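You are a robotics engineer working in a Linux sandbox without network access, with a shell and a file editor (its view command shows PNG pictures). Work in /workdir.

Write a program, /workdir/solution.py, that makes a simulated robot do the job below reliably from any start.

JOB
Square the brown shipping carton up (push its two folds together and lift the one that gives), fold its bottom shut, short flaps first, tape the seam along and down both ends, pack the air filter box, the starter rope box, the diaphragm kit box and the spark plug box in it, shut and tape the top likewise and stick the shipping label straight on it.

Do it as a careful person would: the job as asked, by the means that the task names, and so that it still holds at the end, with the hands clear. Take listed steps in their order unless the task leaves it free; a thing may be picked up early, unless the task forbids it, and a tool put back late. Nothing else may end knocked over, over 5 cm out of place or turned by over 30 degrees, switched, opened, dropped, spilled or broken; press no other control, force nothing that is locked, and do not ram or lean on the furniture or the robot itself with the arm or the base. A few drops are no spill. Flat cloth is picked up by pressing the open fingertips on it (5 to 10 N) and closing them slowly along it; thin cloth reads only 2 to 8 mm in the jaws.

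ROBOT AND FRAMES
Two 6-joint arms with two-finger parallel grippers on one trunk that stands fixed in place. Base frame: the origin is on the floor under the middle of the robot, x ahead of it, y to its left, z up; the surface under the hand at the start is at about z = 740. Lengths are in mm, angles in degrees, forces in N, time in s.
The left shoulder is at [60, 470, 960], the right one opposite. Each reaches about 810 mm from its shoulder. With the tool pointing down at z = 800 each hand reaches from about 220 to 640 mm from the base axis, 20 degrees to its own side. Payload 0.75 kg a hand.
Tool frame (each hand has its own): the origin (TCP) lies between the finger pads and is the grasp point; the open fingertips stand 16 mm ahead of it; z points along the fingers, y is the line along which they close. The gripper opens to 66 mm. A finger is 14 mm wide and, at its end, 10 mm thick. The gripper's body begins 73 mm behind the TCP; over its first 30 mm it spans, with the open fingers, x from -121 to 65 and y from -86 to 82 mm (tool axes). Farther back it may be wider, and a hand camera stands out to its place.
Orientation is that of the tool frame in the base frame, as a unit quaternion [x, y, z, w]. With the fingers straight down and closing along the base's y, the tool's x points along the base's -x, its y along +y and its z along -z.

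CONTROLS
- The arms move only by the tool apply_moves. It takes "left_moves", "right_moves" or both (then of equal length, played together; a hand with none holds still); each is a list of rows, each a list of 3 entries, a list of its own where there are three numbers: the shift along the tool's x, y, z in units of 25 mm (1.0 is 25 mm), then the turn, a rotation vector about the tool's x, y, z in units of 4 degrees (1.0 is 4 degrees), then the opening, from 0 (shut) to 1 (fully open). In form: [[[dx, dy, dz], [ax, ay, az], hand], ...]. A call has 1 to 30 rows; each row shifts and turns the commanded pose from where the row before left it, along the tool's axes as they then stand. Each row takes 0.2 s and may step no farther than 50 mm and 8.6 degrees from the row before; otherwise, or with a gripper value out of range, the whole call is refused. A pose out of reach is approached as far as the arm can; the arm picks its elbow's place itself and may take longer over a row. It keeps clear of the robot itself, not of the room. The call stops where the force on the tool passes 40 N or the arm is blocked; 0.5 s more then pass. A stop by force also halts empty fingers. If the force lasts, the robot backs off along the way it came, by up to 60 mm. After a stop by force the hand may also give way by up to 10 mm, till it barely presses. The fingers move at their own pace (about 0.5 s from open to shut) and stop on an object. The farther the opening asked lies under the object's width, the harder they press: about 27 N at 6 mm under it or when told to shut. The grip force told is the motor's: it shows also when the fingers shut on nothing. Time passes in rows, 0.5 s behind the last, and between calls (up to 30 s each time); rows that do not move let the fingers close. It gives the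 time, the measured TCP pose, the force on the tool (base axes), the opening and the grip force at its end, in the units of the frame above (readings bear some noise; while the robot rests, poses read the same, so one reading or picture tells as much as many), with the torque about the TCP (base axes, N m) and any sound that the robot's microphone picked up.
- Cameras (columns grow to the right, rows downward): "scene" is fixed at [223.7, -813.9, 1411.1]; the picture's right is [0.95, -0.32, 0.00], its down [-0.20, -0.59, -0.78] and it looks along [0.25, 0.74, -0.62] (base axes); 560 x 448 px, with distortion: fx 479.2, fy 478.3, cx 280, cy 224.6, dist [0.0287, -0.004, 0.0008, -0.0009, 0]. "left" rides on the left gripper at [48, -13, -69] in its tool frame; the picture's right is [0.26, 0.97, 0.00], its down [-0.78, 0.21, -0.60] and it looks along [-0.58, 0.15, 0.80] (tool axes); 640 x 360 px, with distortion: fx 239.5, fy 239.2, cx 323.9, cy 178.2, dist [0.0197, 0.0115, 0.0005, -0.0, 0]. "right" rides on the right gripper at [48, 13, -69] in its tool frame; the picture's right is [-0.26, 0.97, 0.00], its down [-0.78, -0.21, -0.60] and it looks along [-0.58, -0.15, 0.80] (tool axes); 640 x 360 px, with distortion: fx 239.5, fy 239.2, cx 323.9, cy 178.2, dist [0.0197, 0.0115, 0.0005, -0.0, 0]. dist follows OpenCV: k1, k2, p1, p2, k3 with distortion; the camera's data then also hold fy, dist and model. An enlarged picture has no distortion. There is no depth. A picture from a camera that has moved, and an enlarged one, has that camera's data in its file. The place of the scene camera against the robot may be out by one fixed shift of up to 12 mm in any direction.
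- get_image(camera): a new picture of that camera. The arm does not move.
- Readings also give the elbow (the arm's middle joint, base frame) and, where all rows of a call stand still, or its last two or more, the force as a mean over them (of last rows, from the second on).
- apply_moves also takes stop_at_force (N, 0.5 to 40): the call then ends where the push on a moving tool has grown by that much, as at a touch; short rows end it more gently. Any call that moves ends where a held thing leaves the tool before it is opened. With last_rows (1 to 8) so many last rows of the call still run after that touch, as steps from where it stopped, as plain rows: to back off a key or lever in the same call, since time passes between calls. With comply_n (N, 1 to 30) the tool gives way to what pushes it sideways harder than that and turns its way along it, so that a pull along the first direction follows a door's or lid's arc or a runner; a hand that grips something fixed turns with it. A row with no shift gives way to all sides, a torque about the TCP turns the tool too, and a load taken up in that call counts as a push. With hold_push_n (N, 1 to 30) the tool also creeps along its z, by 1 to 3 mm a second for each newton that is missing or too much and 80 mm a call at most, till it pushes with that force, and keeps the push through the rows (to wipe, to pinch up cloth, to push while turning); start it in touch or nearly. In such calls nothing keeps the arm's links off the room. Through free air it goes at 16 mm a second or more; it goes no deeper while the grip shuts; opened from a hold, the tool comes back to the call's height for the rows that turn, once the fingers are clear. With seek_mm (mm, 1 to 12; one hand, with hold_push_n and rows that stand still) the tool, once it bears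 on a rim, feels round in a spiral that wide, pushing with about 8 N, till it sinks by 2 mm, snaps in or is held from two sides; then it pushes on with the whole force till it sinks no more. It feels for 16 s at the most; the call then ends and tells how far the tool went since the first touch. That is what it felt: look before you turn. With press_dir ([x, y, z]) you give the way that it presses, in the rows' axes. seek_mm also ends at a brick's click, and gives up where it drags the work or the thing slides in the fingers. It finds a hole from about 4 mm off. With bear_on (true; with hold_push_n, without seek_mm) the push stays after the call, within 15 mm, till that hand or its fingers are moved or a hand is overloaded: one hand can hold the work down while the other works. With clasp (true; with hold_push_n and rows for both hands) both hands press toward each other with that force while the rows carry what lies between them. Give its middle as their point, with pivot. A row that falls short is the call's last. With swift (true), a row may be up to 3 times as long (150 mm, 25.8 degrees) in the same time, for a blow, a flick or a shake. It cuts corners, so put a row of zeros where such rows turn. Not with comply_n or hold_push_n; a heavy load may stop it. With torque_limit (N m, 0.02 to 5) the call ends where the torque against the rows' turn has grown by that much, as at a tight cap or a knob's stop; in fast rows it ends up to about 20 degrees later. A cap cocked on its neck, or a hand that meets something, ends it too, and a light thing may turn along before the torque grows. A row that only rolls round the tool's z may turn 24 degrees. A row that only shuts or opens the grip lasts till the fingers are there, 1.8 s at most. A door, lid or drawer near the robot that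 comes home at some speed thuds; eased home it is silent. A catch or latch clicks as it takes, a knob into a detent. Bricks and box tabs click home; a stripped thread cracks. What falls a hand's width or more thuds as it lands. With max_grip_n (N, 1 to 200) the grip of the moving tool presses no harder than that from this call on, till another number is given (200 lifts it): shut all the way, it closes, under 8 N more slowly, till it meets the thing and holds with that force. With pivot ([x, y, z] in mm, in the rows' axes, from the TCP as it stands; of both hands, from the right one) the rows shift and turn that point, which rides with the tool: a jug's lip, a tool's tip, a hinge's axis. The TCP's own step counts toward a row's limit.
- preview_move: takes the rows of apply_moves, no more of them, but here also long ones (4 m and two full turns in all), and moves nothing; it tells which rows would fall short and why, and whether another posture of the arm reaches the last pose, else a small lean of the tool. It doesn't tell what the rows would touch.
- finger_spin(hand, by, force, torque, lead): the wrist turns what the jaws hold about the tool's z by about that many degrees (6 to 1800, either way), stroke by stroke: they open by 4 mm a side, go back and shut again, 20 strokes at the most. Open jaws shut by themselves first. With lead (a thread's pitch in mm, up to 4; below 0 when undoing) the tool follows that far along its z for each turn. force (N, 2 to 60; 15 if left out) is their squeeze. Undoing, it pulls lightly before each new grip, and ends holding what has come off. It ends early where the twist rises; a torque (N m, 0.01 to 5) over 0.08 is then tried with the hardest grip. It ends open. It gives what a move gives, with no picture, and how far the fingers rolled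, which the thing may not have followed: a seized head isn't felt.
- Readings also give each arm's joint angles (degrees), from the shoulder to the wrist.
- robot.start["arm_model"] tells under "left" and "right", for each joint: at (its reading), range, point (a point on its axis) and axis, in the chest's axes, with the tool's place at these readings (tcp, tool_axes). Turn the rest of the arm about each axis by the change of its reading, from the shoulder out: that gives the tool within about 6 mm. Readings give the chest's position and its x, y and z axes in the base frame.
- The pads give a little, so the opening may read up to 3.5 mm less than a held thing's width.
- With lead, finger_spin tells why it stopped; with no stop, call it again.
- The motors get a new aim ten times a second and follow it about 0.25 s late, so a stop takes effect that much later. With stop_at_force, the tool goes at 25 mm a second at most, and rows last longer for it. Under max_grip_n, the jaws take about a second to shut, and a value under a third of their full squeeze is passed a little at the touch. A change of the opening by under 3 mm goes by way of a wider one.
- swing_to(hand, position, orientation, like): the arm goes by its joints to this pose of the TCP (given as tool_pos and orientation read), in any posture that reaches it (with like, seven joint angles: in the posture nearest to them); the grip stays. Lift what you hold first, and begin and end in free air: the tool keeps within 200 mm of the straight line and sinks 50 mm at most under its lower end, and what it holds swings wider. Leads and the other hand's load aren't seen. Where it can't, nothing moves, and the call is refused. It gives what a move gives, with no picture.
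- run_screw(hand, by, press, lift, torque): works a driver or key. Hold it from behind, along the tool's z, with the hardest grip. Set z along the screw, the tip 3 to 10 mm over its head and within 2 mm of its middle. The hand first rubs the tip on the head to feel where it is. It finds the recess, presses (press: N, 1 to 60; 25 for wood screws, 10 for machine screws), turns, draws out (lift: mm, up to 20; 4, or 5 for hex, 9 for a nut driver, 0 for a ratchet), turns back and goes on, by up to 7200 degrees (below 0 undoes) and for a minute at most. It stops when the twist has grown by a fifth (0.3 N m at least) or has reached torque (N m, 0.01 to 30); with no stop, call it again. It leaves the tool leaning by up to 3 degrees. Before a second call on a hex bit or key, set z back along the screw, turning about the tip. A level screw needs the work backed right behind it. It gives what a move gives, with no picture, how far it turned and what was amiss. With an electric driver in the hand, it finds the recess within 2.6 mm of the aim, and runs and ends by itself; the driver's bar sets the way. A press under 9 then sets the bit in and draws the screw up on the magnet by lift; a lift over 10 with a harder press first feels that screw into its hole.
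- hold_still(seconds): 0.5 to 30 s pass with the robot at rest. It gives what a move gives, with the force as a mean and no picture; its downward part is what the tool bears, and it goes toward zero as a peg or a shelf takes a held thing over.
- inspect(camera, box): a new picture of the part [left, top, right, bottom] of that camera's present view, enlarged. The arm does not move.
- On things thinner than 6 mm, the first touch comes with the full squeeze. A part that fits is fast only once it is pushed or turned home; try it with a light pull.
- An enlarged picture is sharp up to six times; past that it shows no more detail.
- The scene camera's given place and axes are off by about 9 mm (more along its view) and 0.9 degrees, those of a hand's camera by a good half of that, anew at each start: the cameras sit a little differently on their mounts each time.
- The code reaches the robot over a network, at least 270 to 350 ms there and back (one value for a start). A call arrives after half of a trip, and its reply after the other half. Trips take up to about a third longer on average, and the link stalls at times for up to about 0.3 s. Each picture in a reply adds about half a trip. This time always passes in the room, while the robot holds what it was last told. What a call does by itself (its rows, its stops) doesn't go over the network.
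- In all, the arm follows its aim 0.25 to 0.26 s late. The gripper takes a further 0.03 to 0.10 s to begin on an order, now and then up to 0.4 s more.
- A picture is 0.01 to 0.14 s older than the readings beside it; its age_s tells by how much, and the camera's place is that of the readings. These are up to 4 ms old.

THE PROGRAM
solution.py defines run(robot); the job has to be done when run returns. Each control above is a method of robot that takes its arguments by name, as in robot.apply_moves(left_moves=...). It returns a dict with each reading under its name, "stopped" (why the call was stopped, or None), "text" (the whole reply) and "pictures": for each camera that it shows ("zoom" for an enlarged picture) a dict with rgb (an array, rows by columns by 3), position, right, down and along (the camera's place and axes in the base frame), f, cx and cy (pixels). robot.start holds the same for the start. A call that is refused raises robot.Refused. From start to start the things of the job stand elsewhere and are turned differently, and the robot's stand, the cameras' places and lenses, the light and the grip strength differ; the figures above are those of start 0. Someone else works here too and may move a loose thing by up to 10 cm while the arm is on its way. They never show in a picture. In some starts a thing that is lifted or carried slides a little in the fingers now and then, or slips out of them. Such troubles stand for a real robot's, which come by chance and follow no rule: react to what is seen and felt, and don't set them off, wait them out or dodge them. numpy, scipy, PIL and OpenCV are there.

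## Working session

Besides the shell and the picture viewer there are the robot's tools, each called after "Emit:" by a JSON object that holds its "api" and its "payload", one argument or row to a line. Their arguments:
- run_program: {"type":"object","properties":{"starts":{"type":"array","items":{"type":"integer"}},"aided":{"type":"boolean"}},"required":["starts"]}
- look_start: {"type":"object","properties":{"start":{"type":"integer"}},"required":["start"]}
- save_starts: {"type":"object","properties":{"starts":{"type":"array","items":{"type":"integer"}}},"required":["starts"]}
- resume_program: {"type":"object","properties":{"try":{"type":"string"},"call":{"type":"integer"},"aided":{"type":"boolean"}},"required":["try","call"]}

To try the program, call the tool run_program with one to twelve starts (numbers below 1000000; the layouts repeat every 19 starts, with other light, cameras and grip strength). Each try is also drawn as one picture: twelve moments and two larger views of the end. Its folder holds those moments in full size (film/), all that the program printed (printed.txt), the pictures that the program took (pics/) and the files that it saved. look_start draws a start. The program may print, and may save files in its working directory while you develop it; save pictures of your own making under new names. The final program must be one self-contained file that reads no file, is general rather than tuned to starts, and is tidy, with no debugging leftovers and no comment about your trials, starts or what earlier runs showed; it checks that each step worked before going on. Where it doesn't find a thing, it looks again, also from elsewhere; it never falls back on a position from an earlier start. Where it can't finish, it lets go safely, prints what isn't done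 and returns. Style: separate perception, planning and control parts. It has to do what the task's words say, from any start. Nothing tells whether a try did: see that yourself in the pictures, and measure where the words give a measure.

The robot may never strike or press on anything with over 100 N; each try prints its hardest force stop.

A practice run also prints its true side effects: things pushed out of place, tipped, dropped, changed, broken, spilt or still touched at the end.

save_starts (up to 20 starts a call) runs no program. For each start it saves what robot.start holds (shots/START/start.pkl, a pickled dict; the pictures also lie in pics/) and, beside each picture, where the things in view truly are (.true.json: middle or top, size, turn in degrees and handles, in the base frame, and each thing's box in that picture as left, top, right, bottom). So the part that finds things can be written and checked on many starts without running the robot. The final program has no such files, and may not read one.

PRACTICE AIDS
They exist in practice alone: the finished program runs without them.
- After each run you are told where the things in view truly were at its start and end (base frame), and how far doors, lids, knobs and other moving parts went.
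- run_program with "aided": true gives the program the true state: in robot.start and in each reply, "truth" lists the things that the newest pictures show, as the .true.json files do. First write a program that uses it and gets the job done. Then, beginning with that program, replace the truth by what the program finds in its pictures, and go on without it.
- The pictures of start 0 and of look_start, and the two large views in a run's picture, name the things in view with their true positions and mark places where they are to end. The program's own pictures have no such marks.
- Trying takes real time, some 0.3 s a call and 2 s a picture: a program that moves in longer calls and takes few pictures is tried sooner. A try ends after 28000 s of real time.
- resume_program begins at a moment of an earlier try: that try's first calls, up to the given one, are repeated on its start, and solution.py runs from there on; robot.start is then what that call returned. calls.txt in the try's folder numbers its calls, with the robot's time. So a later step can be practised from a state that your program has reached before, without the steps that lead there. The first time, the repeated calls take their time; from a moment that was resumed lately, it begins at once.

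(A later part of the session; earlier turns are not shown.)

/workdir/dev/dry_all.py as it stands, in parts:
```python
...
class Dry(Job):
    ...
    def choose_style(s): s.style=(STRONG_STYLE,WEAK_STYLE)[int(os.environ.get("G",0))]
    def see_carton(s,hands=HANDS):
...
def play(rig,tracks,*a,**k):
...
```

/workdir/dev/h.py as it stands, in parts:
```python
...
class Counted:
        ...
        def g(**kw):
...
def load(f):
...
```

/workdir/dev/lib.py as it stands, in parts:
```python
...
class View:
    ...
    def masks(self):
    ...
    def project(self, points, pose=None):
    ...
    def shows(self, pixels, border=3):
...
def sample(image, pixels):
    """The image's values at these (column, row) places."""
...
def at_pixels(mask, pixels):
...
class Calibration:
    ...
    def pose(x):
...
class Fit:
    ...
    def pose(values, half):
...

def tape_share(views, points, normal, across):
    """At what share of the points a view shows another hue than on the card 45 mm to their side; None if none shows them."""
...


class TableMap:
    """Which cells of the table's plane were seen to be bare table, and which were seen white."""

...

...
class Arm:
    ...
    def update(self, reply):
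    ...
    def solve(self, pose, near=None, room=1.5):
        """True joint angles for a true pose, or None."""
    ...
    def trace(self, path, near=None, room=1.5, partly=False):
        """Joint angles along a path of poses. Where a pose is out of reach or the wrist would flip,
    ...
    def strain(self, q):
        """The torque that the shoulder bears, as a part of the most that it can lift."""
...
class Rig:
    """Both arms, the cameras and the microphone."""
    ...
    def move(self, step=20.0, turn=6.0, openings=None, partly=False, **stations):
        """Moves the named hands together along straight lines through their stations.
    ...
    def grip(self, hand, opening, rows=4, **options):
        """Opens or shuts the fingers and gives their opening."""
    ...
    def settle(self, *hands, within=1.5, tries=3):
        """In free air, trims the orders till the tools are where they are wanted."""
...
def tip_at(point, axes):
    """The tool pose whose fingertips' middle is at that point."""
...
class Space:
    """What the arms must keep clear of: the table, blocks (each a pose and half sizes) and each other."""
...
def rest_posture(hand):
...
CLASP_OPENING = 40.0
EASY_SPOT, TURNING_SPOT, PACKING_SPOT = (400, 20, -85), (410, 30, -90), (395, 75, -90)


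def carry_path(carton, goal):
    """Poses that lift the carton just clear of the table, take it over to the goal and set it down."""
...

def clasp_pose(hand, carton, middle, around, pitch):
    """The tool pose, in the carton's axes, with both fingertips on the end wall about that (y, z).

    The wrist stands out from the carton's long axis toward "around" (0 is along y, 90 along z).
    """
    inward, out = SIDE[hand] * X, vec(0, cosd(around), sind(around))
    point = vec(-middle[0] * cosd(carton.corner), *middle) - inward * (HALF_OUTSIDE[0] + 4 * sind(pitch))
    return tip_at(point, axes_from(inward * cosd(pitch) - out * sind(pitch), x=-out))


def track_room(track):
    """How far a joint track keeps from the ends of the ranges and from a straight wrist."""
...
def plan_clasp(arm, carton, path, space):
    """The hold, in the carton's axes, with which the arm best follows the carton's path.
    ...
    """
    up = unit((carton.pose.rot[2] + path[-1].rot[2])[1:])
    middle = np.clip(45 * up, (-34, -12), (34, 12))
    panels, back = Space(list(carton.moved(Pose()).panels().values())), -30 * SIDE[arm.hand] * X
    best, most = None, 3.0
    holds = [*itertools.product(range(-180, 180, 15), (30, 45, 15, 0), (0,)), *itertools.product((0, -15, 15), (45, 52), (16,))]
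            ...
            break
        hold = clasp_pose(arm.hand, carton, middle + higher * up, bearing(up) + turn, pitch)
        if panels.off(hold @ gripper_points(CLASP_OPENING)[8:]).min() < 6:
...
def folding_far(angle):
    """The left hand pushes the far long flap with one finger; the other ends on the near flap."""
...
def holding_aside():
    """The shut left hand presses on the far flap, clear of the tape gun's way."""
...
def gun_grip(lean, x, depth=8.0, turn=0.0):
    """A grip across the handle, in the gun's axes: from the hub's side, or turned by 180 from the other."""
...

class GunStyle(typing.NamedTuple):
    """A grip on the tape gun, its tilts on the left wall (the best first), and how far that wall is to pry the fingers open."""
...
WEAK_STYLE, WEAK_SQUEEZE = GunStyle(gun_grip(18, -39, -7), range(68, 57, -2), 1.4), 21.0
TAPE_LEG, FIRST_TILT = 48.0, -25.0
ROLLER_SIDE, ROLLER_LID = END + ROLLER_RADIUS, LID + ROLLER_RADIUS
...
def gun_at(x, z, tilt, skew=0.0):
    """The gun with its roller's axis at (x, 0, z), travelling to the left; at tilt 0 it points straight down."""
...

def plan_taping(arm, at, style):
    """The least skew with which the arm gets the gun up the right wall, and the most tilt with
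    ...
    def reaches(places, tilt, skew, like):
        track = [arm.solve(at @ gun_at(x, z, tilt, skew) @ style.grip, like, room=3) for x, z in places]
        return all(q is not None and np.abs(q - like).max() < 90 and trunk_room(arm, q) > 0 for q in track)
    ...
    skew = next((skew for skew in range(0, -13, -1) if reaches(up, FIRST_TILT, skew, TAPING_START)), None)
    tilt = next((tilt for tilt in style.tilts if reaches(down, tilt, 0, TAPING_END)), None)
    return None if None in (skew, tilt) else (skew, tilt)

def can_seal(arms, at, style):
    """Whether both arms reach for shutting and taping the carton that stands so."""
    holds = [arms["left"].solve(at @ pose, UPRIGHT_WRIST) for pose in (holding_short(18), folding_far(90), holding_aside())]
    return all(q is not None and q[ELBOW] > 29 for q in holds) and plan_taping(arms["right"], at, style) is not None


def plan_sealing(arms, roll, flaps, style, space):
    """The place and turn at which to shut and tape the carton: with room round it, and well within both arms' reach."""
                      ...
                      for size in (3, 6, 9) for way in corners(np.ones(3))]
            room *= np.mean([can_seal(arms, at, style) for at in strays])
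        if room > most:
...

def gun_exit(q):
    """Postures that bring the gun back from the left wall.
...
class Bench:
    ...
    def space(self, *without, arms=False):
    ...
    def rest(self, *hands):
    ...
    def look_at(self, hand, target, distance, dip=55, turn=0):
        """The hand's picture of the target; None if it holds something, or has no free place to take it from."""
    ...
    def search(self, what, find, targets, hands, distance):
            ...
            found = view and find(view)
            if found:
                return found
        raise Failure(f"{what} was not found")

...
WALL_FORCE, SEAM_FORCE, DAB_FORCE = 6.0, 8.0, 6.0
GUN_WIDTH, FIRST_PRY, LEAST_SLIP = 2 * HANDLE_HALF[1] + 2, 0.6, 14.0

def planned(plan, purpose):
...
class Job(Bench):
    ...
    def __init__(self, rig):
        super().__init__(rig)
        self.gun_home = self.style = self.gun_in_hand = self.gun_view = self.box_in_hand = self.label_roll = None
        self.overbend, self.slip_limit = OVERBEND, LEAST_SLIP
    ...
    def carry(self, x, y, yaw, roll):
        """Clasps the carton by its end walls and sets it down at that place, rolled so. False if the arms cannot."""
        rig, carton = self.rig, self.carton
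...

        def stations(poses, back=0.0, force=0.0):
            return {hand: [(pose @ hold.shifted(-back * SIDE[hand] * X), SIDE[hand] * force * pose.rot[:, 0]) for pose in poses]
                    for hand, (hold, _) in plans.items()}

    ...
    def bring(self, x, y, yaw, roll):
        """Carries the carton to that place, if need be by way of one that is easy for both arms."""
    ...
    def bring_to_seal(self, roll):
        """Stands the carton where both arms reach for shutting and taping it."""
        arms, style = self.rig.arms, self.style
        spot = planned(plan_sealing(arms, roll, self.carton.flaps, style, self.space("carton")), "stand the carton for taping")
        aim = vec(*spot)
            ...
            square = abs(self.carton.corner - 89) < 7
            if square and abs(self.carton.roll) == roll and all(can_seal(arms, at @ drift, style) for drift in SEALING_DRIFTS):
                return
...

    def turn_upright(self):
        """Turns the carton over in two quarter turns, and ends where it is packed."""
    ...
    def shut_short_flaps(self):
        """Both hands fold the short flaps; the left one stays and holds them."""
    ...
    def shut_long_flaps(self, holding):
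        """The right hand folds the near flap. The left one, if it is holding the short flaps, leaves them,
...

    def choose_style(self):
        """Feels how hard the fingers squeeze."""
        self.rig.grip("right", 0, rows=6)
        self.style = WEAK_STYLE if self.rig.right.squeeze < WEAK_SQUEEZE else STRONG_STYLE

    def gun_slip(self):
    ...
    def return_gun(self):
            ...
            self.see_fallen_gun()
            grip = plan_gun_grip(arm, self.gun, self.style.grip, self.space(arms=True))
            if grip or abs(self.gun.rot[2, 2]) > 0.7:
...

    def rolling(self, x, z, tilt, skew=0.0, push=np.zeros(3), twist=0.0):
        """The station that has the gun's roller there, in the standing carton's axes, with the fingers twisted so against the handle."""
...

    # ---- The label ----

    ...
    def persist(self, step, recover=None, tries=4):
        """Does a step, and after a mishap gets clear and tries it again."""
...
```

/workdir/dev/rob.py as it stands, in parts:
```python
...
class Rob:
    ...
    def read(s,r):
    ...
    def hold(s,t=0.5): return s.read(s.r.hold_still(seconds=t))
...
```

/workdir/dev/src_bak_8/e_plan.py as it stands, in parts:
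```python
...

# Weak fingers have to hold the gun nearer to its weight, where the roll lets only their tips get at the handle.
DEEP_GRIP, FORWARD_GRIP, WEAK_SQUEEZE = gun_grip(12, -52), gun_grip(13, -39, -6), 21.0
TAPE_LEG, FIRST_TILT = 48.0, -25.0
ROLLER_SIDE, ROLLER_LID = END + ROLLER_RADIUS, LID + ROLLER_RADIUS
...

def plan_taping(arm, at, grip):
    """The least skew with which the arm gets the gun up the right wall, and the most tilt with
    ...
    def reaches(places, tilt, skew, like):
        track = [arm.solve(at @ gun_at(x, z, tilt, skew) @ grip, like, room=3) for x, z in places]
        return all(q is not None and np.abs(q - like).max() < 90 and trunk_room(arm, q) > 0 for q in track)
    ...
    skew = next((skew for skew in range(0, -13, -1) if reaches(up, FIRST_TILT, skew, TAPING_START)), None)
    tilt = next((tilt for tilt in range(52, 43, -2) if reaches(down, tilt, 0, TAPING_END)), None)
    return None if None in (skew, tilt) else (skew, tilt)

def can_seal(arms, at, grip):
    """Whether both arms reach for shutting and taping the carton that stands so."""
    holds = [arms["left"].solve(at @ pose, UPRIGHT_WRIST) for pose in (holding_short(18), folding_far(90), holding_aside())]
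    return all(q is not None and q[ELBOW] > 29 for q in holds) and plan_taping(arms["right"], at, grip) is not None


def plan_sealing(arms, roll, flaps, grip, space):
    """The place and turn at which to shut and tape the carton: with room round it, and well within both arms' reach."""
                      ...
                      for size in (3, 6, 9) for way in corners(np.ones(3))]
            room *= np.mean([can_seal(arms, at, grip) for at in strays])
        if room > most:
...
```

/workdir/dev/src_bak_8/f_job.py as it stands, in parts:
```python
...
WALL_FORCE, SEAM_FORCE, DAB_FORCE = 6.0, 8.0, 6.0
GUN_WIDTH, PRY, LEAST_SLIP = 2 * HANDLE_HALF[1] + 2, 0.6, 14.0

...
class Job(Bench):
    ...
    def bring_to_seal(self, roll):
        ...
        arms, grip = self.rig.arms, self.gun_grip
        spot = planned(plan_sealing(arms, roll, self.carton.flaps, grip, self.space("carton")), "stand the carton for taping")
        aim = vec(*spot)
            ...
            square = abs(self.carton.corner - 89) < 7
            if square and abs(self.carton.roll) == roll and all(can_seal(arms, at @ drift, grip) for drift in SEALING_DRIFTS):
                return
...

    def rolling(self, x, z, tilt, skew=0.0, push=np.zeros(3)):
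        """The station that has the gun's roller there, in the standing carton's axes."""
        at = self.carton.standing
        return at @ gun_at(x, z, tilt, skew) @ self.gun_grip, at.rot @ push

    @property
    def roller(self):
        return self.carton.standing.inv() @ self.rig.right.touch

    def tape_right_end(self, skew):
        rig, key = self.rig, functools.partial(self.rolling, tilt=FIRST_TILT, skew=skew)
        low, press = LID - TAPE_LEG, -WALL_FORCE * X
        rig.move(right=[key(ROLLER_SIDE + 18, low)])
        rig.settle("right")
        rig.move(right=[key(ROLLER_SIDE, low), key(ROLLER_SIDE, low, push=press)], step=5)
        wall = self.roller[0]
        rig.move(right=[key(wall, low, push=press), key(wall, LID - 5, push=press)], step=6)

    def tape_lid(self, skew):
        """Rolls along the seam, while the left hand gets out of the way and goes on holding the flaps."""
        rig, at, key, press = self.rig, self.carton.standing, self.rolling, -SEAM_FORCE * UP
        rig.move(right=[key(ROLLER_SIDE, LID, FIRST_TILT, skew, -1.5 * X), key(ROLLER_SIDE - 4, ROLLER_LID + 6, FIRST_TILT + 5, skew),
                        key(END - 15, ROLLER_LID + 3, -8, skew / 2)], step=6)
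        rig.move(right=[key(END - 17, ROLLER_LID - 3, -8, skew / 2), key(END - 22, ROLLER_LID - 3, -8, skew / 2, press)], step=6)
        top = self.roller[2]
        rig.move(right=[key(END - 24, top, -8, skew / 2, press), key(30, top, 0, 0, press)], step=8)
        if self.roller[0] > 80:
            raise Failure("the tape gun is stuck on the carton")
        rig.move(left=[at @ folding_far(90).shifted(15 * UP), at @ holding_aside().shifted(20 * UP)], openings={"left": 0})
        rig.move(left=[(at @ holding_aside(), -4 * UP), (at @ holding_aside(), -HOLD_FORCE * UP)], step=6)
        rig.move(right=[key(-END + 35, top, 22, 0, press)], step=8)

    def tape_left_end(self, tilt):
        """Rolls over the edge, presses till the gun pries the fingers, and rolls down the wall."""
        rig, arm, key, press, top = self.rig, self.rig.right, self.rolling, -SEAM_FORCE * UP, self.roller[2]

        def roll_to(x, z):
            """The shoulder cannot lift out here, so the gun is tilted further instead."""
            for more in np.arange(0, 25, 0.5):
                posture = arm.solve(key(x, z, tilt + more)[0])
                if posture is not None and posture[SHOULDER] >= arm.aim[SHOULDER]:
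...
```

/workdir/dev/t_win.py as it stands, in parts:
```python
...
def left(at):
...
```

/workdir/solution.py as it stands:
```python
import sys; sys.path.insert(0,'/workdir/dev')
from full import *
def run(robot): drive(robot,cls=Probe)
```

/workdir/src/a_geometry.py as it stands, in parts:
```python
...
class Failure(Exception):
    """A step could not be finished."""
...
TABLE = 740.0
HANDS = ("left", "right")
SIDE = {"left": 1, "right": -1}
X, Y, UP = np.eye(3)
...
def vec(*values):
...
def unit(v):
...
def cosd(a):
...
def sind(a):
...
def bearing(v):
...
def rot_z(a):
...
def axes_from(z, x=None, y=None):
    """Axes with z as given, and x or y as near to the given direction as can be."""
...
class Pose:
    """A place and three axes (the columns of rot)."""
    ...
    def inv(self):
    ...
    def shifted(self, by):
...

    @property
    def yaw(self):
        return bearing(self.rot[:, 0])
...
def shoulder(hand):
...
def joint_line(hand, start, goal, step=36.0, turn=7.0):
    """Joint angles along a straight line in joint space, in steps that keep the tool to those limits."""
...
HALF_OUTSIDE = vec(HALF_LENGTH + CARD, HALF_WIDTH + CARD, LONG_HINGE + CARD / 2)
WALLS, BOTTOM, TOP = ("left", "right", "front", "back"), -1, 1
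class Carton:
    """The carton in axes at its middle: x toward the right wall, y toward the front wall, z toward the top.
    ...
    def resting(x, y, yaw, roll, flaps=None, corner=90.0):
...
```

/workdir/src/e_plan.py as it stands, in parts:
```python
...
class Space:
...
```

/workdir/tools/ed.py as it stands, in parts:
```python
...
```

```bash
cd /workdir; for r in 072_start48 071_start47; do echo $r; grep -n "roller true\|gun_slip\|FAIL\|check_tape" runs/$r/notes.txt | sed 's/true K.*err/ /; s/^[0-9]*://; s/ t[0-9]* c[0-9]*\]/]/' | cut -c1-130 | head -40; done; cat dev/dry.py | head -70
```

```text
072_start48
[330] FAIL in tape_seam the tape gun has slid in the fingers
[444]   roller true[-68.   4.  64.] t23 s0 bel[-70.   3.  67.] t24 w21.7 436:rip 437:rip 439:rip 440:rip, rip 443:rip, rip, rip
[446]   roller true[-128.   -2.   48.] t49 s2 bel[-130.    0.   52.] t50 w21.7 445:rip, rip
[448]   roller true[-127.   -3.   37.] t50 s1 bel[-130.   -2.   41.] t51 w21.7 
[450]   roller true[-129.   -5.   21.] t51 s2 bel[-122.   -5.   35.] t56 w22.8 
[452]   roller true[-129.   -6.   12.] t52 s3 bel[-116.   -4.   33.] t59 w23.8 451:rip
[454]   roller true[-129.   -5.    1.] t50 s3 bel[-115.   -4.   22.] t58 w23.6 
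[456]   roller true[-132.    1.    7.] t46 s2 bel[-116.    2.   26.] t54 w23.6 
[477] check_tape    [1. 3. 1.] 0.3 
[544] FAIL in take_box the air filter box was missed
[544] FAIL in pack the air filter box was missed
[796]   roller true[-68.   5.  63.] t23 s2 bel[-69.   5.  67.] t23 w21.9 788:rip 789:snap, rip, snap, rip, rip 791:rip 792:rip, ri
[798]   roller true[-126.   -1.   50.] t47 s3 bel[-129.    2.   54.] t48 w21.9 797:rip, rip
[800]   roller true[-128.   -0.   41.] t48 s3 bel[-129.    0.   44.] t49 w21.9 
[802]   roller true[-127.   -3.   26.] t49 s3 bel[-121.   -3.   38.] t54 w22.9 
[804]   roller true[-127.   -4.   24.] t50 s3 bel[-117.   -3.   40.] t56 w23.1 
[806]   roller true[-127.   -4.   18.] t50 s4 bel[-112.   -4.   40.] t58 w23.6 805:rip
[808]   roller true[-127.   -5.   -6.] t47 s4 bel[-109.   -5.   19.] t56 w24.1 
[810]   roller true[-128.    4.    0.] t45 s2 bel[-109.    3.   23.] t53 w24.1 
[817] FAIL in put_gun_down stopped in row 17 (right hand): the held thing left the tool; the commanded pose is now the measured on
[845] FAIL in tape_seam the tape gun was not found
[855] FAIL in recover the tape gun was not found
[924] FAIL in tape_seam the tape gun was not found
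[936] FAIL in recover the tape gun was not found
[1005] FAIL in tape_seam the tape gun was not found
[1017] FAIL in recover the tape gun was not found
[1086] FAIL in tape_seam the tape gun was not found
[1098] FAIL in recover the tape gun was not found
071_start47
[192] FAIL in drag_box there is no way to get at the starter rope box
[198] FAIL in drag_box there is no way to get at the starter rope box
"""kinematic dry run: python3 dry.py RUNDIR CKNAME"""
import sys,os,runpy,collections
from h import *
import h
class Mock:
    class Refused(Exception): pass
    def __init__(s,rig,t,truth):
        s.cmd={k:rig.arms[k].ordered for k in HANDS}; s.q={k:rig.arms[k].joints for k in HANDS}; s.w={k:rig.arms[k].width for k in HANDS}; s.t=t
        s.pic=pickle.load(open('/workdir/shots/14/start.pkl','rb'))['pictures']; s.truth=list(truth.values()); s.start=s.reply()
        for k in HANDS: s.start[k+'_tool_pos']=rig.arms[k].read.pos.tolist()
    def reply(s):
        r=dict(t=round(s.t,1),stopped=None,text='',truth=s.truth)
        for k in HANDS:
            q=inverse(k,s.cmd[k],s.q[k],-1); assert q is not None,(k,s.cmd[k].pos); s.q[k]=q
            elbow,wrist,tool=arm_points(k,q)
            q=q-SAG*sum(joint_torques(k,q,p,w*UP)*(np.arange(6)<c) for p,w,c in((elbow,.8,2),(wrist,1,3),(tool.pos,.7,6))); p=forward(k,q)
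            r.update({k+'_tool_pos':p.pos.round(1).tolist(),k+'_orientation':Rotation.from_matrix(p.rot).as_quat(),k+'_joint angles':np.insert(q,2,0),k+'_contact_force':[0,0,0],k+'_moment':[0,0,0],k+'_width':s.w[k],k+'_finger_force':0})
        return r
    def apply_moves(s,**kw):
        for k in HANDS:
            for d,a,g in kw.get(k+'_moves',[]): s.cmd[k]=s.cmd[k]@Pose(np.array(d)*25,rot_of(np.array(a)*4)); s.w[k]=g*66; s.reply()
        s.t+=.8+.2*max(len(kw.get(k+'_moves',[])) for k in HANDS); return s.reply()
    def swing_to(s,hand,position,orientation,like): s.cmd[hand]=Pose(position,Rotation.from_quat(orientation).as_matrix()); s.q[hand]=np.delete(like,2); s.t+=1.5; return s.reply()
    def hold_still(s,seconds): s.t+=seconds; return s.reply()
    def preview_move(s,**kw): return dict(text='')
    def get_image(s,camera): return dict(pictures={camera:s.pic[camera]},truth=s.truth)
    def inspect(s,camera,box): return s.get_image(camera)
run,name=sys.argv[1:3]; d=pickle.load(open(f'/workdir/runs/{run}/ck_{name}.pkl','rb'))
w='/tmp/dry/000_'+run.split('_')[1]; os.makedirs(w,exist_ok=True); os.chdir(w); h.DRY=True; STIFFNESS[:]=1e6
m=Mock(d['rig'],d['t'],d['truth']); runpy.run_path('/workdir/solution.py')['run'](m); print('dry ok, t',round(m.t-d['t']),'call',d['n'])
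```

```bash
cd /workdir; cp -r src dev/src_bak_9; PYTHONPATH=tools python3 - <<'E'
from ed import *
sub(P,'''def clasp_pose(hand, carton, middle, around, pitch):
    """The tool pose, in the carton's axes, with both fingertips on the end wall about that (y, z).

    The wrist stands out from the carton's long axis toward "around" (0 is along y, 90 along z).
    """
    inward, out = SIDE[hand] * X, vec(0, cosd(around), sind(around))
    point = vec(-middle[0] * cosd(carton.corner), *middle) - inward * (HALF_OUTSIDE[0] + 4 * sind(pitch))
    return tip_at(point, axes_from(inward * cosd(pitch) - out * sind(pitch), x=-out))
''','''def clasp_way(path):
    """The carton's axis along which the left hand clasps it: its length, unless it turns past the robot's front."""
    middle, level = path[len(path) // 2].rot, min(abs(pose.rot[2, 2]) for pose in path) > 0.9
    return min((X, Y, -Y) if level else (X,), key=lambda way: middle[1] @ way)


def clasp_pose(hand, carton, middle, around, pitch, way=X):
    """The tool pose, in the carton's axes, with both fingertips on the wall that the hand meets along that axis.

    They stand about middle (across the wall, and z), and the wrist stands out toward around (0 is across, 90 is z).
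    """
    inward, out = SIDE[hand] * X, vec(0, cosd(around), sind(around))
    point = vec(-middle[0] * cosd(carton.corner), *middle) - inward * (HALF_OUTSIDE @ abs(way) + 4 * sind(pitch))
    return Pose(rot=rot_z(bearing(way))) @ tip_at(point, axes_from(inward * cosd(pitch) - out * sind(pitch), x=-out))
''')
sub(P,'''    up = unit((carton.pose.rot[2] + path[-1].rot[2])[1:])
    middle = np.clip(45 * up, (-34, -12), (34, 12))
    panels, back = Space(list(carton.moved(Pose()).panels().values())), -30 * SIDE[arm.hand] * X
''','''    up, way = unit((carton.pose.rot[2] + path[-1].rot[2])[1:]), clasp_way(path)
    middle = np.clip(45 * up, (-34, -12), (34, 12))
    panels, back = Space(list(carton.moved(Pose()).panels().values())), -30 * SIDE[arm.hand] * way
''')
sub(P,"bearing(up) + turn, pitch)","bearing(up) + turn, pitch, way)")
sub(J,'''"""Clasps the carton by its end walls and sets''','''"""Clasps the carton between both hands and sets''')
sub(J,'''        def stations(poses, back=0.0, force=0.0):
            return {hand: [(pose @ hold.shifted(-back * SIDE[hand] * X), SIDE[hand] * force * pose.rot[:, 0]) for pose in poses]
''','''        def stations(poses, back=0.0, force=0.0, way=clasp_way(path)):
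            return {hand: [(pose @ hold.shifted(-back * SIDE[hand] * way), SIDE[hand] * force * pose.rot @ way) for pose in poses]
''')
sub(A,'''    @property
    def front(self):''','''    def reversed(self):
        """The same carton with its left wall called the right one, and its front the back."""
        other = {"left": "right", "right": "left", "front": "back", "back": "front"}
        return Carton(self.pose @ Pose(rot=rot_z(180)), self.corner, {(other[wall], end): angle for (wall, end), angle in self.flaps.items()})

    @property
    def front(self):''')
E
sed -n '/^class Pose/,/^def line/p' src/a_geometry.py | head -70; grep -n "HALF_OUTSIDE =" -B3 -A3 src/a_geometry.py
cat > dev/t_turn.py <<'E'
from h import *
class Rb: pass
Rb.start=pickle.load(open('/workdir/shots/14/start.pkl','rb')); rig=Rig(Rb)
for h in HANDS: rig.arms[h].aim=rest_posture(h)
def room(a,b,roll):
    fl={(w,BOTTOM):90. for w in WALLS}
    if roll==0: fl.update({(w,TOP):90. for w in WALLS})
    c=Carton.resting(*a,roll,fl); g=Carton.resting(*b,roll,fl); path=carry_path(c,g.pose); o=[]
    for h in HANDS:
        p=plan_clasp(rig.arms[h],c,path,Space([]))
        if p is None: o.append('--'); continue
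        tr=rig.arms[h].trace([x@p[0] for x in [c.pose]+path],p[1]); o.append(f"{track_room(tr):.0f}/s{max(rig.arms[h].strain(q) for q in tr):.2f}/e{min(q[2] for q in tr):.0f}")
    return f"{clasp_way(path)[:2]}"+' '.join(o)
S=(420,-28,-62)
for roll in (0,180):
    for mid in [(400,0,y) for y in (25,40,55)]+[(370,0,40)]:
        print(roll,mid,room(S,mid,roll),'|',room((*mid[:2],mid[2]-180),S,roll),flush=True)
E
cd dev; time python3 t_turn.py
```

```text
class Pose:
    """A place and three axes (the columns of rot)."""

    def __init__(self, pos=(0, 0, 0), rot=np.eye(3)):
        self.pos, self.rot = np.array(pos, float), np.array(rot, float)

    def __matmul__(self, other):
        if isinstance(other, Pose):
            return Pose(self.pos + self.rot @ other.pos, self.rot @ other.rot)
        return np.asarray(other, float) @ self.rot.T + self.pos

    def inv(self):
        return Pose(-self.rot.T @ self.pos, self.rot.T)

    def shifted(self, by):
        return Pose(self.pos + by, self.rot)

    def advanced(self, by):
        return self.shifted(by * self.rot[:, 2])

    def toward(self, other, part):
        turn = rot_of(part * rotvec_of(self.rot.T @ other.rot))
        return Pose(self.pos + part * (other.pos - self.pos), self.rot @ turn)

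    def gap(self, other):
        """Distance and angle to another pose."""
        return np.linalg.norm(other.pos - self.pos), np.linalg.norm(rotvec_of(self.rot.T @ other.rot))

    @property
    def yaw(self):
        return bearing(self.rot[:, 0])


def on_table(x, y, yaw=0.0, z=TABLE):
    return Pose((x, y, z), rot_z(yaw))


def corners(half):
    return np.array(list(itertools.product((-1, 1), repeat=3))) * half


def off_block(points, pose, half):
    """How far the points are outside a block with those half sizes; below 0 inside it."""
    over = np.abs((points - pose.pos) @ pose.rot) - half
    return np.linalg.norm(np.maximum(over, 0), axis=-1) + np.minimum(over.max(-1), 0)


def footprint(pose, half):
    """Points round the sides of a block, at its middle's height."""
    return pose @ (np.array([(x, y, 0) for x in np.linspace(-1, 1, 5) for y in np.linspace(-1, 1, 3) if max(abs(x), abs(y)) == 1]) * half)


def finger_points(opening, side):
    """Points on one finger, in tool axes, from its tip back."""
    return np.array([(k * x, side * (opening / 2 + y * thick), z)
                     for x, thick, z in ((4, 5, TIP), (16, 14, -12), (29, 22, -40)) for k in (1, -1) for y in (0, 1)], float)


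def shoulder(hand):
    return vec(60, 470 * SIDE[hand], 960)


def arm_points(hand, q):
    """Elbow, wrist and tool pose at these joint angles."""
    s = -SIDE[hand]
    rot = rot_z(s * q[0]) @ rot_y(q[1])
    elbow = shoulder(hand) + rot @ vec(ELBOW_OFFSET, 0, UPPER_ARM)
    rot = rot @ rot_y(q[2])
    wrist = elbow + FOREARM * rot[:, 2]
    rot = rot @ rot_z(s * q[3]) @ rot_y(q[4]) @ rot_z(s * q[5])
238-# and for the long and the short flaps how far their hinges are from the middle.
239-HALF_LENGTH, HALF_WIDTH, CARD, FLAP = 110.0, 75.0, 3.5, 76.2
240-LONG_HINGE, SHORT_HINGE = 50.8, 46.8
241:HALF_OUTSIDE = vec(HALF_LENGTH + CARD, HALF_WIDTH + CARD, LONG_HINGE + CARD / 2)
242-WALLS, BOTTOM, TOP = ("left", "right", "front", "back"), -1, 1
243-
244-
0 (400, 0, 25) [-0. -1.]-- 13/s0.80/e62 | [1. 0.]-- --
0 (400, 0, 40) [-0. -1.]-- 10/s0.79/e69 | [1. 0.]31/s0.79/e71 13/s0.81/e52
0 (400, 0, 55) [-0. -1.]-- -- | [1. 0.]22/s0.73/e87 21/s0.81/e53
0 (370, 0, 40) [-0. -1.]-- 11/s0.83/e42 | [1. 0.]35/s0.76/e81 --
180 (400, 0, 25) [0. 1.]17/s0.85/e55 25/s0.77/e67 | [1. 0.]-- 25/s0.77/e68
180 (400, 0, 40) [0. 1.]17/s0.85/e55 25/s0.80/e61 | [1. 0.]38/s0.76/e80 25/s0.77/e68
180 (400, 0, 55) [0. 1.]-- 22/s0.79/e68 | [1. 0.]24/s0.80/e56 25/s0.77/e68
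180 (370, 0, 40) [0. 1.]-- 23/s0.79/e60 | [1. 0.]39/s0.72/e88 27/s0.77/e68
real	0m9.039s
user	0m8.957s
sys	0m0.109s
```

```bash
cd /workdir/dev; python3 - <<'E'
src=open('t_turn.py').read(); exec(src[:src.index('S=(420')])
S=(420,-28,-62)
print('long walls')
for p in ((400,0),(420,0),(440,0),(420,30),(420,-30),(440,30)):
    for a,b in ((-62,42),(-48,45),(-40,40)):
        print(p,a,b,room((*p,a),(*p,b),0),'  S:',room(S,(*p,b),0) if a==-62 else '',flush=True)
print('ends')
for p in ((400,0),(420,0),(440,0),(420,30),(420,-30)):
    print(p,[room((*p,y),S,0) for y in (-145,-135)],room(S,(*p,-42),0),flush=True)
E
```

```text
long walls
(400, 0) -62 42 [-0. -1.]-- --   S: [-0. -1.]-- 10/s0.80/e65
(400, 0) -48 45 [-0. -1.]10/s0.83/e54 12/s0.81/e60   S: 
(400, 0) -40 40 [-0. -1.]12/s0.79/e69 12/s0.79/e69   S: 
(420, 0) -62 42 [-0. -1.]-- 11/s0.82/e58   S: [-0. -1.]-- 10/s0.82/e57
(420, 0) -48 45 [-0. -1.]32/s0.79/e73 11/s0.84/e51   S: 
(420, 0) -40 40 [-0. -1.]20/s0.81/e63 20/s0.81/e63   S: 
(440, 0) -62 42 [-0. -1.]-- 18/s0.81/e65   S: [-0. -1.]-- 9/s0.85/e48
(440, 0) -48 45 [-0. -1.]27/s0.81/e66 31/s0.80/e72   S: 
(440, 0) -40 40 [-0. -1.]31/s0.78/e79 31/s0.78/e79   S: 
(420, 30) -62 42 [-0. -1.]-- --   S: [-0. -1.]-- 12/s0.85/e50
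(420, 30) -48 45 [-0. -1.]14/s0.83/e52 29/s0.80/e73   S: 
(420, 30) -40 40 [-0. -1.]25/s0.79/e68 29/s0.78/e80   S: 
(420, -30) -62 42 [-0. -1.]-- 11/s0.80/e64   S: [-0. -1.]-- 11/s0.80/e64
(420, -30) -48 45 [-0. -1.]28/s0.82/e68 14/s0.81/e58   S: 
(420, -30) -40 40 [-0. -1.]29/s0.78/e80 25/s0.79/e68   S: 
(440, 30) -62 42 [-0. -1.]-- 28/s0.81/e71   S: [-0. -1.]-- --
(440, 30) -48 45 [-0. -1.]31/s0.79/e71 27/s0.82/e66   S: 
(440, 30) -40 40 [-0. -1.]34/s0.75/e84 28/s0.80/e75   S: 
ends
(400, 0) ['[1. 0.]22/s0.82/e61 --', '[1. 0.]35/s0.76/e80 13/s0.81/e52'] [-0. -1.]-- 37/s0.59/e121
(420, 0) ['[1. 0.]13/s0.84/e52 15/s0.81/e53', '[1. 0.]34/s0.79/e74 16/s0.81/e53'] [-0. -1.]-- 37/s0.61/e117
(440, 0) ['[1. 0.]-- 14/s0.81/e53', '[1. 0.]27/s0.81/e67 14/s0.73/e84'] [-0. -1.]-- 37/s0.63/e113
(420, 30) ['[1. 0.]19/s0.82/e58 --', '[1. 0.]35/s0.77/e78 16/s0.80/e55'] [-0. -1.]-- 37/s0.64/e113
(420, -30) ['[1. 0.]-- 14/s0.81/e52', '[1. 0.]29/s0.81/e69 19/s0.81/e53'] [-0. -1.]-- 37/s0.58/e121
```

```bash
cd /workdir; sed -n '/def rolling/,/def withdraw_gun/p' dev/src_bak_8/f_job.py | sed -n '/def tape_left_end/,$p'; for r in 075_start54 075_start66 076_start57; do grep -m3 " w0\.[0-9] stop\| w-\?[01]\.[0-9] stop" runs/$r/log.txt | sed 's/.* \(w[-0-9.]*\) stop.*\(g[0-9.,]*\)/\1 \2/' | tr '\n' ';'; grep "rows=\[6\]" runs/$r/log.txt | grep " w-\?[01]\.[0-9] stop" | sed 's/.* \(w[-0-9.]*\) stop.*\(g[0-9.,]*\)/\1 \2/' | tr '\n' ';'; echo; done;  for r in 072_start48 071_start47; do grep " w-\?[01]\.[0-9] stop" runs/$r/log.txt | sed 's/.* \(w[-0-9.]*\) stop.*\(g[0-9.,]*\)/\1 \2/' | head -12| tr '\n' ';'; echo; done; grep -n "roller true" runs/075_start54/notes.txt runs/075_start74/notes.txt | sed 's/.*roller//' | cut -c1-100
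```

```text
    def tape_left_end(self, tilt):
        """Rolls over the edge, presses till the gun pries the fingers, and rolls down the wall."""
        rig, arm, key, press, top = self.rig, self.rig.right, self.rolling, -SEAM_FORCE * UP, self.roller[2]

        def roll_to(x, z):
            """The shoulder cannot lift out here, so the gun is tilted further instead."""
            for more in np.arange(0, 25, 0.5):
                posture = arm.solve(key(x, z, tilt + more)[0])
                if posture is not None and posture[SHOULDER] >= arm.aim[SHOULDER]:
                    return rig.move(right=[key(x, z, tilt + more)], step=5, partly=True)

        rig.move(right=[key(-END, top, 32, 0, press), key(2 - ROLLER_SIDE, top - 2, tilt - 8, 0, press / 3),
                        key(-ROLLER_SIDE, top - 16, tilt - 2)], step=6, turn=4)
        for outside in -ROLLER_SIDE - np.arange(0, 22, 7):
            rig.move(right=[key(outside, top - 24, tilt)], step=6, partly=True)
            if self.roller[2] < top - 16:
                break
        else:
            raise Failure("the tape gun does not get over the carton's edge")
        width, level = arm.width, self.roller[2]
        for wall in outside + np.arange(14, 40, 5):
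            roll_to(wall, level)
            if arm.width > width + PRY:
                break
        roll_to(wall, top - TAPE_LEG)
        roll_to(self.roller[0] - 4, top - TAPE_LEG)

    def withdraw_gun(self):
w0.2 g0.0,25.7;w0.2 g0.1,25.8;w0.2 g0.0,25.8;w0.1 g0.0,25.1;w0.0 g0.1,26.0;w0.1 g25.8,25.4;w0.0 g0.1,25.8;
w0.2 g0.0,16.6;w0.2 g0.0,16.6;w0.2 g0.1,16.4;w0.2 g16.7,16.4;w0.0 g0.1,15.7;w0.0 g0.1,16.4;w0.2 g0.0,15.5;w0.0 g0.1,16.7;
w0.2 g0.2,16.9;w0.2 g0.1,16.7;w0.2 g0.0,16.5;w0.4 g0.1,16.3;w0.2 g0.1,16.7;w0.1 g16.6,16.7;w0.0 g0.0,15.5;w0.5 g0.1,20.7;
w0.0 g0.1,22.5;w0.0 g0.0,23.3;w0.0 g0.0,22.9;w0.0 g0.0,22.9;w0.0 g0.0,22.5;w0.0 g8.3,22.7;w0.0 g0.1,22.7;w0.0 g0.0,22.3;w0.0 g0.0,22.9;w0.3 g0.1,22.0;w0.3 g0.1,22.6;w0.3 g0.0,22.3;
w0.0 g0.0,19.3;w0.0 g0.0,18.8;w0.0 g0.0,19.1;w0.0 g0.0,18.9;w0.0 g0.0,19.2;w0.0 g0.0,18.3;w0.0 g0.1,18.9;w0.0 g0.1,19.2;w0.0 g0.1,18.6;w0.0 g0.1,19.0;w0.0 g0.1,18.6;w0.0 g0.1,18.8;
 true[-67.   5.  64.] t24 s2 bel[-67.   3.  65.] t24 w22.0 279:rip 280:rip 282:rip 283:rip, rip 286:
 true[-128.   -5.   47.] t49 s3 bel[-130.   -0.   49.] t50 w22.0 288:rip, rip
 true[-128.   -5.   42.] t51 s3 bel[-129.    1.   43.] t52 w22.0 
 true[-128.   -9.   35.] t54 s5 bel[-129.   -4.   38.] t55 w22.0 292:rip
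 true[-128.  -11.   32.] t54 s5 bel[-127.   -5.   38.] t56 w22.3 
 true[-129.  -12.   25.] t54 s6 bel[-123.   -5.   37.] t58 w22.7 296:rip
 true[-130.  -12.    2.] t51 s6 bel[-121.   -6.   15.] t56 w23.0 298:rip
 true[-132.   -2.    9.] t48 s4 bel[-123.    2.   19.] t53 w23.0 
 true[-69.   6.  63.] t23 s0 bel[-71.   3.  68.] t23 w22.0 549:rip 550:rip 552:rip 553:rip, rip 556:
 true[-124.    3.   54.] t50 s1 bel[-128.    1.   57.] t50 w22.0 558:rip, rip
 true[-127.    1.   43.] t51 s1 bel[-131.   -1.   46.] t52 w22.0 
 true[-127.   -3.   37.] t54 s2 bel[-129.   -4.   43.] t55 w22.0 
 true[-127.   -3.   37.] t54 s3 bel[-127.   -4.   45.] t56 w22.2 
 true[-126.   -6.   32.] t55 s3 bel[-124.   -6.   42.] t58 w22.4 
 true[-128.   -6.   26.] t55 s3 bel[-121.   -7.   41.] t59 w22.8 
 true[-126.   -7.    2.] t51 s3 bel[-117.   -8.   20.] t57 w23.1 570:rip
 true[-132.    6.    7.] t47 s2 bel[-121.    3.   25.] t53 w23.1 
 true[-69.   3.  64.] t23 s2 bel[-69.   3.  65.] t24 w21.6 294:rip 295:rip 297:rip 298:rip, rip 301:
 true[-128.   -7.   48.] t50 s3 bel[-129.    0.   50.] t50 w21.6 303:rip, rip
 true[-128.   -8.   42.] t51 s2 bel[-129.   -2.   44.] t52 w21.6 
 true[-128.  -13.   35.] t54 s4 bel[-128.   -5.   39.] t55 w21.6 307:rip
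 true[-130.  -17.   30.] t55 s4 bel[-128.   -7.   36.] t57 w21.7 
 true[-129.  -17.   28.] t55 s5 bel[-126.   -8.   37.] t58 w22.1 
 true[-129.  -18.   27.] t56 s5 bel[-123.   -9.   38.] t60 w22.3 
 true[-129.  -18.    2.] t53 s5 bel[-121.   -9.   15.] t58 w22.7 315:rip
 true[-134.   -5.    9.] t48 s4 bel[-123.    1.   21.] t53 w22.7 
 true[-65.   7.  64.] t25 s2 bel[-64.   6.  65.] t25 w21.9 626:rip 627:rip 629:rip 630:rip, rip 633:
 true[-127.   -1.   45.] t51 s3 bel[-127.    1.   50.] t52 w22.0 635:rip, rip
 true[-127.   -0.   34.] t52 s2 bel[-127.   -0.   36.] t53 w21.9 
 true[-126.   -5.   27.] t54 s4 bel[-126.   -4.   31.] t55 w21.9 639:rip
 true[-127.   -9.   22.] t55 s3 bel[-125.   -6.   27.] t56 w22.0 
 true[-126.   -9.   19.] t56 s4 bel[-123.   -7.   25.] t57 w22.5 
 true[-127.  -11.   10.] t55 s4 bel[-118.   -8.   23.] t59 w22.7 645:rip
 true[-126.  -11.   -1.] t53 s5 bel[-116.   -9.   12.] t57 w23.0 647:snap, rip
 true[-129.    3.   -0.] t49 s3 bel[-117.    1.   13.] t54 w23.0 
```

```bash
cd /workdir; PYTHONPATH=tools python3 - <<'E'
from ed import *
sub(P,'''    middle, level = path[len(path) // 2].rot, min(abs(pose.rot[2, 2]) for pose in path) > 0.9
    return min((X, Y, -Y) if level else (X,), key=lambda way: middle[1] @ way)
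''','''    leftward, level = path[0].rot[1] + path[-1].rot[1], min(abs(pose.rot[2, 2]) for pose in path) > 0.9
    return min((X, Y, -Y) if level else (X,), key=lambda way: leftward @ way)
''')
sub(P,'''EASY_SPOT, TURNING_SPOT, PACKING_SPOT = (400, 20, -85), (410, 30, -90), (395, 75, -90)
''','''EASY_SPOT, TURNING_SPOT, PACKING_SPOT = (400, 20, -85), (410, 30, -90), (395, 75, -90)
TURNS_ROUND = (-42, 45)
''')
sub(P,'''def clasp_way(path):''','''def plan_turning_round(space):
    """The place at which the standing carton has the most room to be turned end for end."""
    ring = np.array([rot_z(turn) @ vec(np.hypot(*HALF_OUTSIDE[:2]), 0, TABLE + z) for turn in range(0, 360, 15) for z in (15, 90)])
    return max(itertools.product(range(400, 441, 10), range(-15, 46, 15)),
               key=lambda spot: min(space.off(ring + (*spot, 0)).min(), 30) - 0.1 * np.hypot(spot[0] - 430, spot[1] - 15))


def clasp_way(path):''')
cut(P,'class GunStyle(','TAPE_LEG, FIRST_TILT','''# Weak fingers have to hold the gun nearer to its weight, where the roll lets only their tips get at the handle.
FIRM_GRIP, WEAK_GRIP, FIRM_SQUEEZE = gun_grip(12, -52), gun_grip(13, -39, -6), 24.5
''')
sub(P,'def plan_taping(arm, at, style):','def plan_taping(arm, at, grip):')
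sub(P,'@ style.grip, like, room=3)','@ grip, like, room=3)')
sub(P,'for tilt in style.tilts if','for tilt in range(52, 43, -2) if')
sub(P,'def can_seal(arms, at, style):','def can_seal(arms, at, grip):')
sub(P,'plan_taping(arms["right"], at, style)','plan_taping(arms["right"], at, grip)')
sub(P,'def plan_sealing(arms, roll, flaps, style, space):','def plan_sealing(arms, roll, flaps, grip, space):')
sub(P,'can_seal(arms, at, style) for at in strays','can_seal(arms, at, grip) for at in strays')
sub(P,'''def gun_exit(q):''','''def seam_points(first, last):
    return np.linspace((first, 0, LID), (last, 0, LID), int(abs(last - first)) // 5)


def leg_points(out):
    return np.linspace(END * out + (LID - 7) * UP, END * out + (LID - 28) * UP, 8)


def gun_exit(q):''')

cut(C,'def tape_share(','class TableMap','''def lacks_tape(views, points, normal, across, sides=all):
    """Whether tape is missing at some of the points, on all or any of their sides. It is a deeper orange than the card beyond it."""
    shown, taped = np.zeros((2, 2, len(points)), bool)
    for view, (k, side) in itertools.product(views, enumerate((1, -1))):
        pair, sight = view.project(np.stack([points + 7 * side * across, points + 54 * side * across])), view.pose.pos - points
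        clear = (view.shows(pair) & ~at_pixels(view.masks["robot"], pair)).all(0) & (sight @ normal > 0.3 * np.linalg.norm(sight, axis=1))
        logs = np.log(sample(view.smooth, pair) + 4)
        depths = logs[..., 0] - logs[..., 2]
        shown[k] |= clear
        taped[k] |= clear & (depths[0] - depths[1] > 0.16)
    return sum(map(sides, (shown & ~taped).T)) > 1


''')
sub(C,'''on all or any of their sides. It is a deeper orange than the card beyond it."""''','''on all or any of their sides. It is a deeper orange than the card beyond."""''')

sub(J,'''            if found:
                self.carton, self.guesses = found, []
''','''            if found:
                self.carton, self.guesses = found.reversed() if found.roll != -90 and found.pose.yaw > 0 else found, []
''')
sub(J,'''GUN_WIDTH, FIRST_PRY, LEAST_SLIP''','''GUN_WIDTH, PRY, LEAST_SLIP''')
sub(J,'self.gun_home = self.style = self.gun_in_hand','self.gun_home = self.taping_grip = self.gun_in_hand')
sub(J,'arms, style = self.rig.arms, self.style','arms, grip = self.rig.arms, self.taping_grip')
sub(J,'self.carton.flaps, style, self.space("carton"))','self.carton.flaps, grip, self.space("carton"))')
sub(J,'can_seal(arms, at @ drift, style)','can_seal(arms, at @ drift, grip)')
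sub(J,'''    def turn_upright(self):''','''    def turn_round(self):
        """Turns the standing carton end for end, far enough for its ends to change their names."""
        spot = plan_turning_round(self.space("carton"))
        for yaw in TURNS_ROUND:
            self.bring(*spot, yaw, self.carton.roll)

    def turn_upright(self):''')
sub(J,'''    def choose_style(self):
        """Feels how hard the fingers squeeze."""
        self.rig.grip("right", 0, rows=6)
        self.style = WEAK_STYLE if self.rig.right.squeeze < WEAK_SQUEEZE else STRONG_STYLE
''','''    def choose_grip(self):
        """Feels how hard the fingers squeeze."""
        self.rig.grip("right", 0, rows=6)
        self.taping_grip = FIRM_GRIP if self.rig.right.squeeze > FIRM_SQUEEZE else WEAK_GRIP
''')
sub(J,'self.style.grip','self.taping_grip',0)
cut(J,'    def rolling(self','    # ---- The label ----','''    def rolling(self, x, z, tilt, skew=0.0, push=np.zeros(3)):
        """The station that has the gun's roller there, in the standing carton's axes."""
        at = self.carton.standing
        return at @ gun_at(x, z, tilt, skew) @ self.taping_grip, at.rot @ push

    @property
    def roller(self):
        return self.carton.standing.inv() @ self.rig.right.touch

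    def tape_right_end(self, skew):
        """Feels for the wall and rolls up it. Where the gun pries the fingers open, its roller stays behind them."""
        rig, key = self.rig, functools.partial(self.rolling, tilt=FIRST_TILT, skew=skew)
        low, press, width = LID - TAPE_LEG, -WALL_FORCE * X, rig.right.width
        rig.move(right=[key(ROLLER_SIDE + 18, low)])
        rig.settle("right")
        rig.move(right=[key(ROLLER_SIDE, low), key(ROLLER_SIDE, low, push=press)], step=5)
        wall = self.roller[0] + 8 * max(rig.right.width - width - PRY, 0)
        rig.move(right=[key(wall, low, push=press), key(wall, LID - 5, push=press)], step=6)

    def tape_right_half(self, skew):
        """Rolls over the edge and along the seam, up to the left hand. Gives the height at which the roller runs."""
        rig, key, press = self.rig, self.rolling, -SEAM_FORCE * UP
        rig.move(right=[key(ROLLER_SIDE, LID, FIRST_TILT, skew, -1.5 * X), key(ROLLER_SIDE - 4, ROLLER_LID + 6, FIRST_TILT + 5, skew),
                        key(END - 15, ROLLER_LID + 3, -8, skew / 2)], step=6)
        rig.move(right=[key(END - 17, ROLLER_LID - 3, -8, skew / 2), key(END - 22, ROLLER_LID - 3, -8, skew / 2, press)], step=6)
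        top = self.roller[2]
        rig.move(right=[key(END - 24, top, -8, skew / 2, press), key(30, top, 0, 0, press)], step=8)
        if self.roller[0] > 80:
            raise Failure("the tape gun is stuck on the carton")
        return top

    def tape_left_half(self, top):
        """Rolls on along the seam, while the left hand gets out of the way and goes on holding the flaps."""
        rig, at = self.rig, self.carton.standing
        rig.move(left=[at @ folding_far(90).shifted(15 * UP), at @ holding_aside().shifted(20 * UP)], openings={"left": 0})
        rig.move(left=[(at @ holding_aside(), -4 * UP), (at @ holding_aside(), -HOLD_FORCE * UP)], step=6)
        rig.move(right=[self.rolling(-END + 35, top, 22, 0, -SEAM_FORCE * UP)], step=8)

    def tape_left_end(self, tilt):
        """Rolls over the edge, presses till the gun pries the fingers, and rolls down the wall."""
        rig, arm, key, press, top = self.rig, self.rig.right, self.rolling, -SEAM_FORCE * UP, self.roller[2]

        def roll_to(x, z):
            """The shoulder cannot lift out here, so the gun is tilted further instead."""
            for more in np.arange(0, 25, 0.5):
                posture = arm.solve(key(x, z, tilt + more)[0])
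                if posture is not None and posture[SHOULDER] >= arm.aim[SHOULDER]:
                    return rig.move(right=[key(x, z, tilt + more)], step=5, partly=True)

        rig.move(right=[key(-END, top, 32, 0, press), key(2 - ROLLER_SIDE, top - 2, tilt - 8, 0, press / 3),
                        key(-ROLLER_SIDE, top - 16, tilt - 2)], step=6, turn=4)
        for outside in -ROLLER_SIDE - np.arange(0, 22, 7):
            rig.move(right=[key(outside, top - 24, tilt)], step=6, partly=True)
            if self.roller[2] < top - 16:
                break
        else:
            raise Failure("the tape gun does not get over the carton's edge")
        width, level = arm.width, self.roller[2]
        for wall in outside + np.arange(14, 40, 5):
            roll_to(wall, level)
            if arm.width > width + PRY:
                break
        roll_to(wall, top - TAPE_LEG)
        roll_to(self.roller[0] - 4, top - TAPE_LEG)

    def leave_lid(self):
        """The left hand lets go of the flaps."""
        hold, axes = self.rig.left.goal, self.carton.standing.rot
        self.rig.move(left=[hold.shifted(axes @ by) for by in (vec(0, 0, 0), vec(0, 8, 10), vec(-15, 45, 45))], step=12)
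        self.rest("left")

    def withdraw_gun(self):
        """Takes the gun off the left wall, which cuts the tape."""
        arm = self.rig.right
        way = [arm.aim] + gun_exit(arm.aim)
        self.rig.play({"right": [q for a, b in zip(way, way[1:]) for q in joint_line("right", a, b, step=25)]})

    def raise_gun(self):
        """Takes the gun off the lid, which cuts the tape."""
        hold, axes = self.rig.right.goal, self.carton.standing.rot
        self.rig.move(right=[hold.shifted(axes @ by) for by in (vec(0, 0, 0), vec(5, 0, 25), vec(60, 0, 60))], step=10, partly=True)

    def tape_seam(self, bare):
        """Takes the gun, rolls a strip up the right wall and on over the bare stretches, and puts it back.

        Only a firm grip can press the gun against the left wall.
        """
        at, free, self.slip_limit = self.carton.standing, functools.partial(self.free_hand, "right"), LEAST_SLIP
        skew, tilt = planned(plan_taping(self.rig.right, at, self.taping_grip), "get the tape gun round the carton")
        self.persist(functools.partial(self.take_gun, at @ gun_at(ROLLER_SIDE + 30, LID - TAPE_LEG + 25, FIRST_TILT, skew)), free, tries=6)
        self.tape_right_end(skew)
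        top = self.tape_right_half(skew)
        if bare != {"right end"}:
            self.tape_left_half(top)
        if "left end" in bare and self.taping_grip is FIRM_GRIP:
            self.tape_left_end(tilt)
            self.leave_lid()
            self.withdraw_gun()
        else:
            self.raise_gun()
            self.leave_lid()
        self.persist(self.return_gun, free)

    def bare_stretches(self):
        """The stretches of the upper seam that lack tape. Each end reaches from 55 mm off the middle to 28 mm down its wall."""
        if self.carton.upper_angle("near") < 80:
            return {"left end", "middle", "right end"}
        views, at = self.see_carton(), self.carton.standing

        def lid_lacks(first, last):
            return lacks_tape(views, at @ seam_points(first, last), UP, at.rot @ Y, any)

        def wall_lacks(hand, out):
            points = at @ leg_points(out)
            turn = bearing(at.rot @ -out) - bearing(points[-1] - shoulder(hand))
            close = self.look_at(hand, points[-1], 230, 32, turn) or self.look_at(hand, points[-1], 300, 45, turn)
            self.rest(hand)
            return lacks_tape([close] if close else views, points, at.rot @ out, at.rot @ Y, all)

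        lacking = {"middle": lid_lacks(-55, 55), "left end": lid_lacks(-104, -55) or wall_lacks("left", -X),
                   "right end": lid_lacks(55, 104) or wall_lacks("right", X)}
        return {name for name in lacking if lacking[name]}

    def lay_strip(self, bare):
        """Folds and holds the flaps, tapes, and gives the stretches that are still bare."""
        untouched = self.carton.upper_angle("near") < 25
        if untouched:
            self.shut_short_flaps()
        self.shut_long_flaps(holding=untouched)
        self.see_carton(("right",))
        self.tape_seam(bare)
        return self.bare_stretches()

    def seal(self, roll):
        """Shuts and tapes the end that is up when the carton is rolled so.

        Where the strip does not get down the left wall, the carton is turned round for a second one.
        """
        if not self.taping_grip:
            self.choose_grip()
        self.see_carton()
        self.bring_to_seal(roll)
        bare = self.bare_stretches()
        if bare - {"left end"}:
            bare = self.lay_strip(bare)
        if bare == {"left end"}:
            self.turn_round()
            self.bring_to_seal(roll)
            bare = self.lay_strip({"right end"})
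        if bare:
            raise Failure("the tape is missing on the " + " and the ".join(sorted(bare)))

''')
E
grep -n "style\|STYLE\|typing" src/*.py | head; sed -n 1,30p src/a_geometry.py; grep -n "def bearing" -A4 src/a_geometry.py
```

```text
src/a_geometry.py:10:import typing
"""Squares up, tapes, packs, shuts and labels a shipping carton with two arms.

Parts: geometry and kinematics, perception, control, planning, and the job's steps.
Lengths are in mm, angles in degrees, forces in N; places are in the base frame.
"""
import contextlib
import functools
import itertools
import re
import typing

import cv2
import numpy as np
from scipy.ndimage import map_coordinates
from scipy.optimize import least_squares
from scipy.spatial.distance import cdist
from scipy.spatial.transform import Rotation


class Failure(Exception):
    """A step could not be finished."""


# ======================================================================================
# Geometry and kinematics
# ======================================================================================

TABLE = 740.0
HANDS = ("left", "right")
SIDE = {"left": 1, "right": -1}
56:def bearing(v):
57-    return float(np.degrees(np.arctan2(v[1], v[0])))
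58-
59-
60-def wrap(angle, period=360.0):
```

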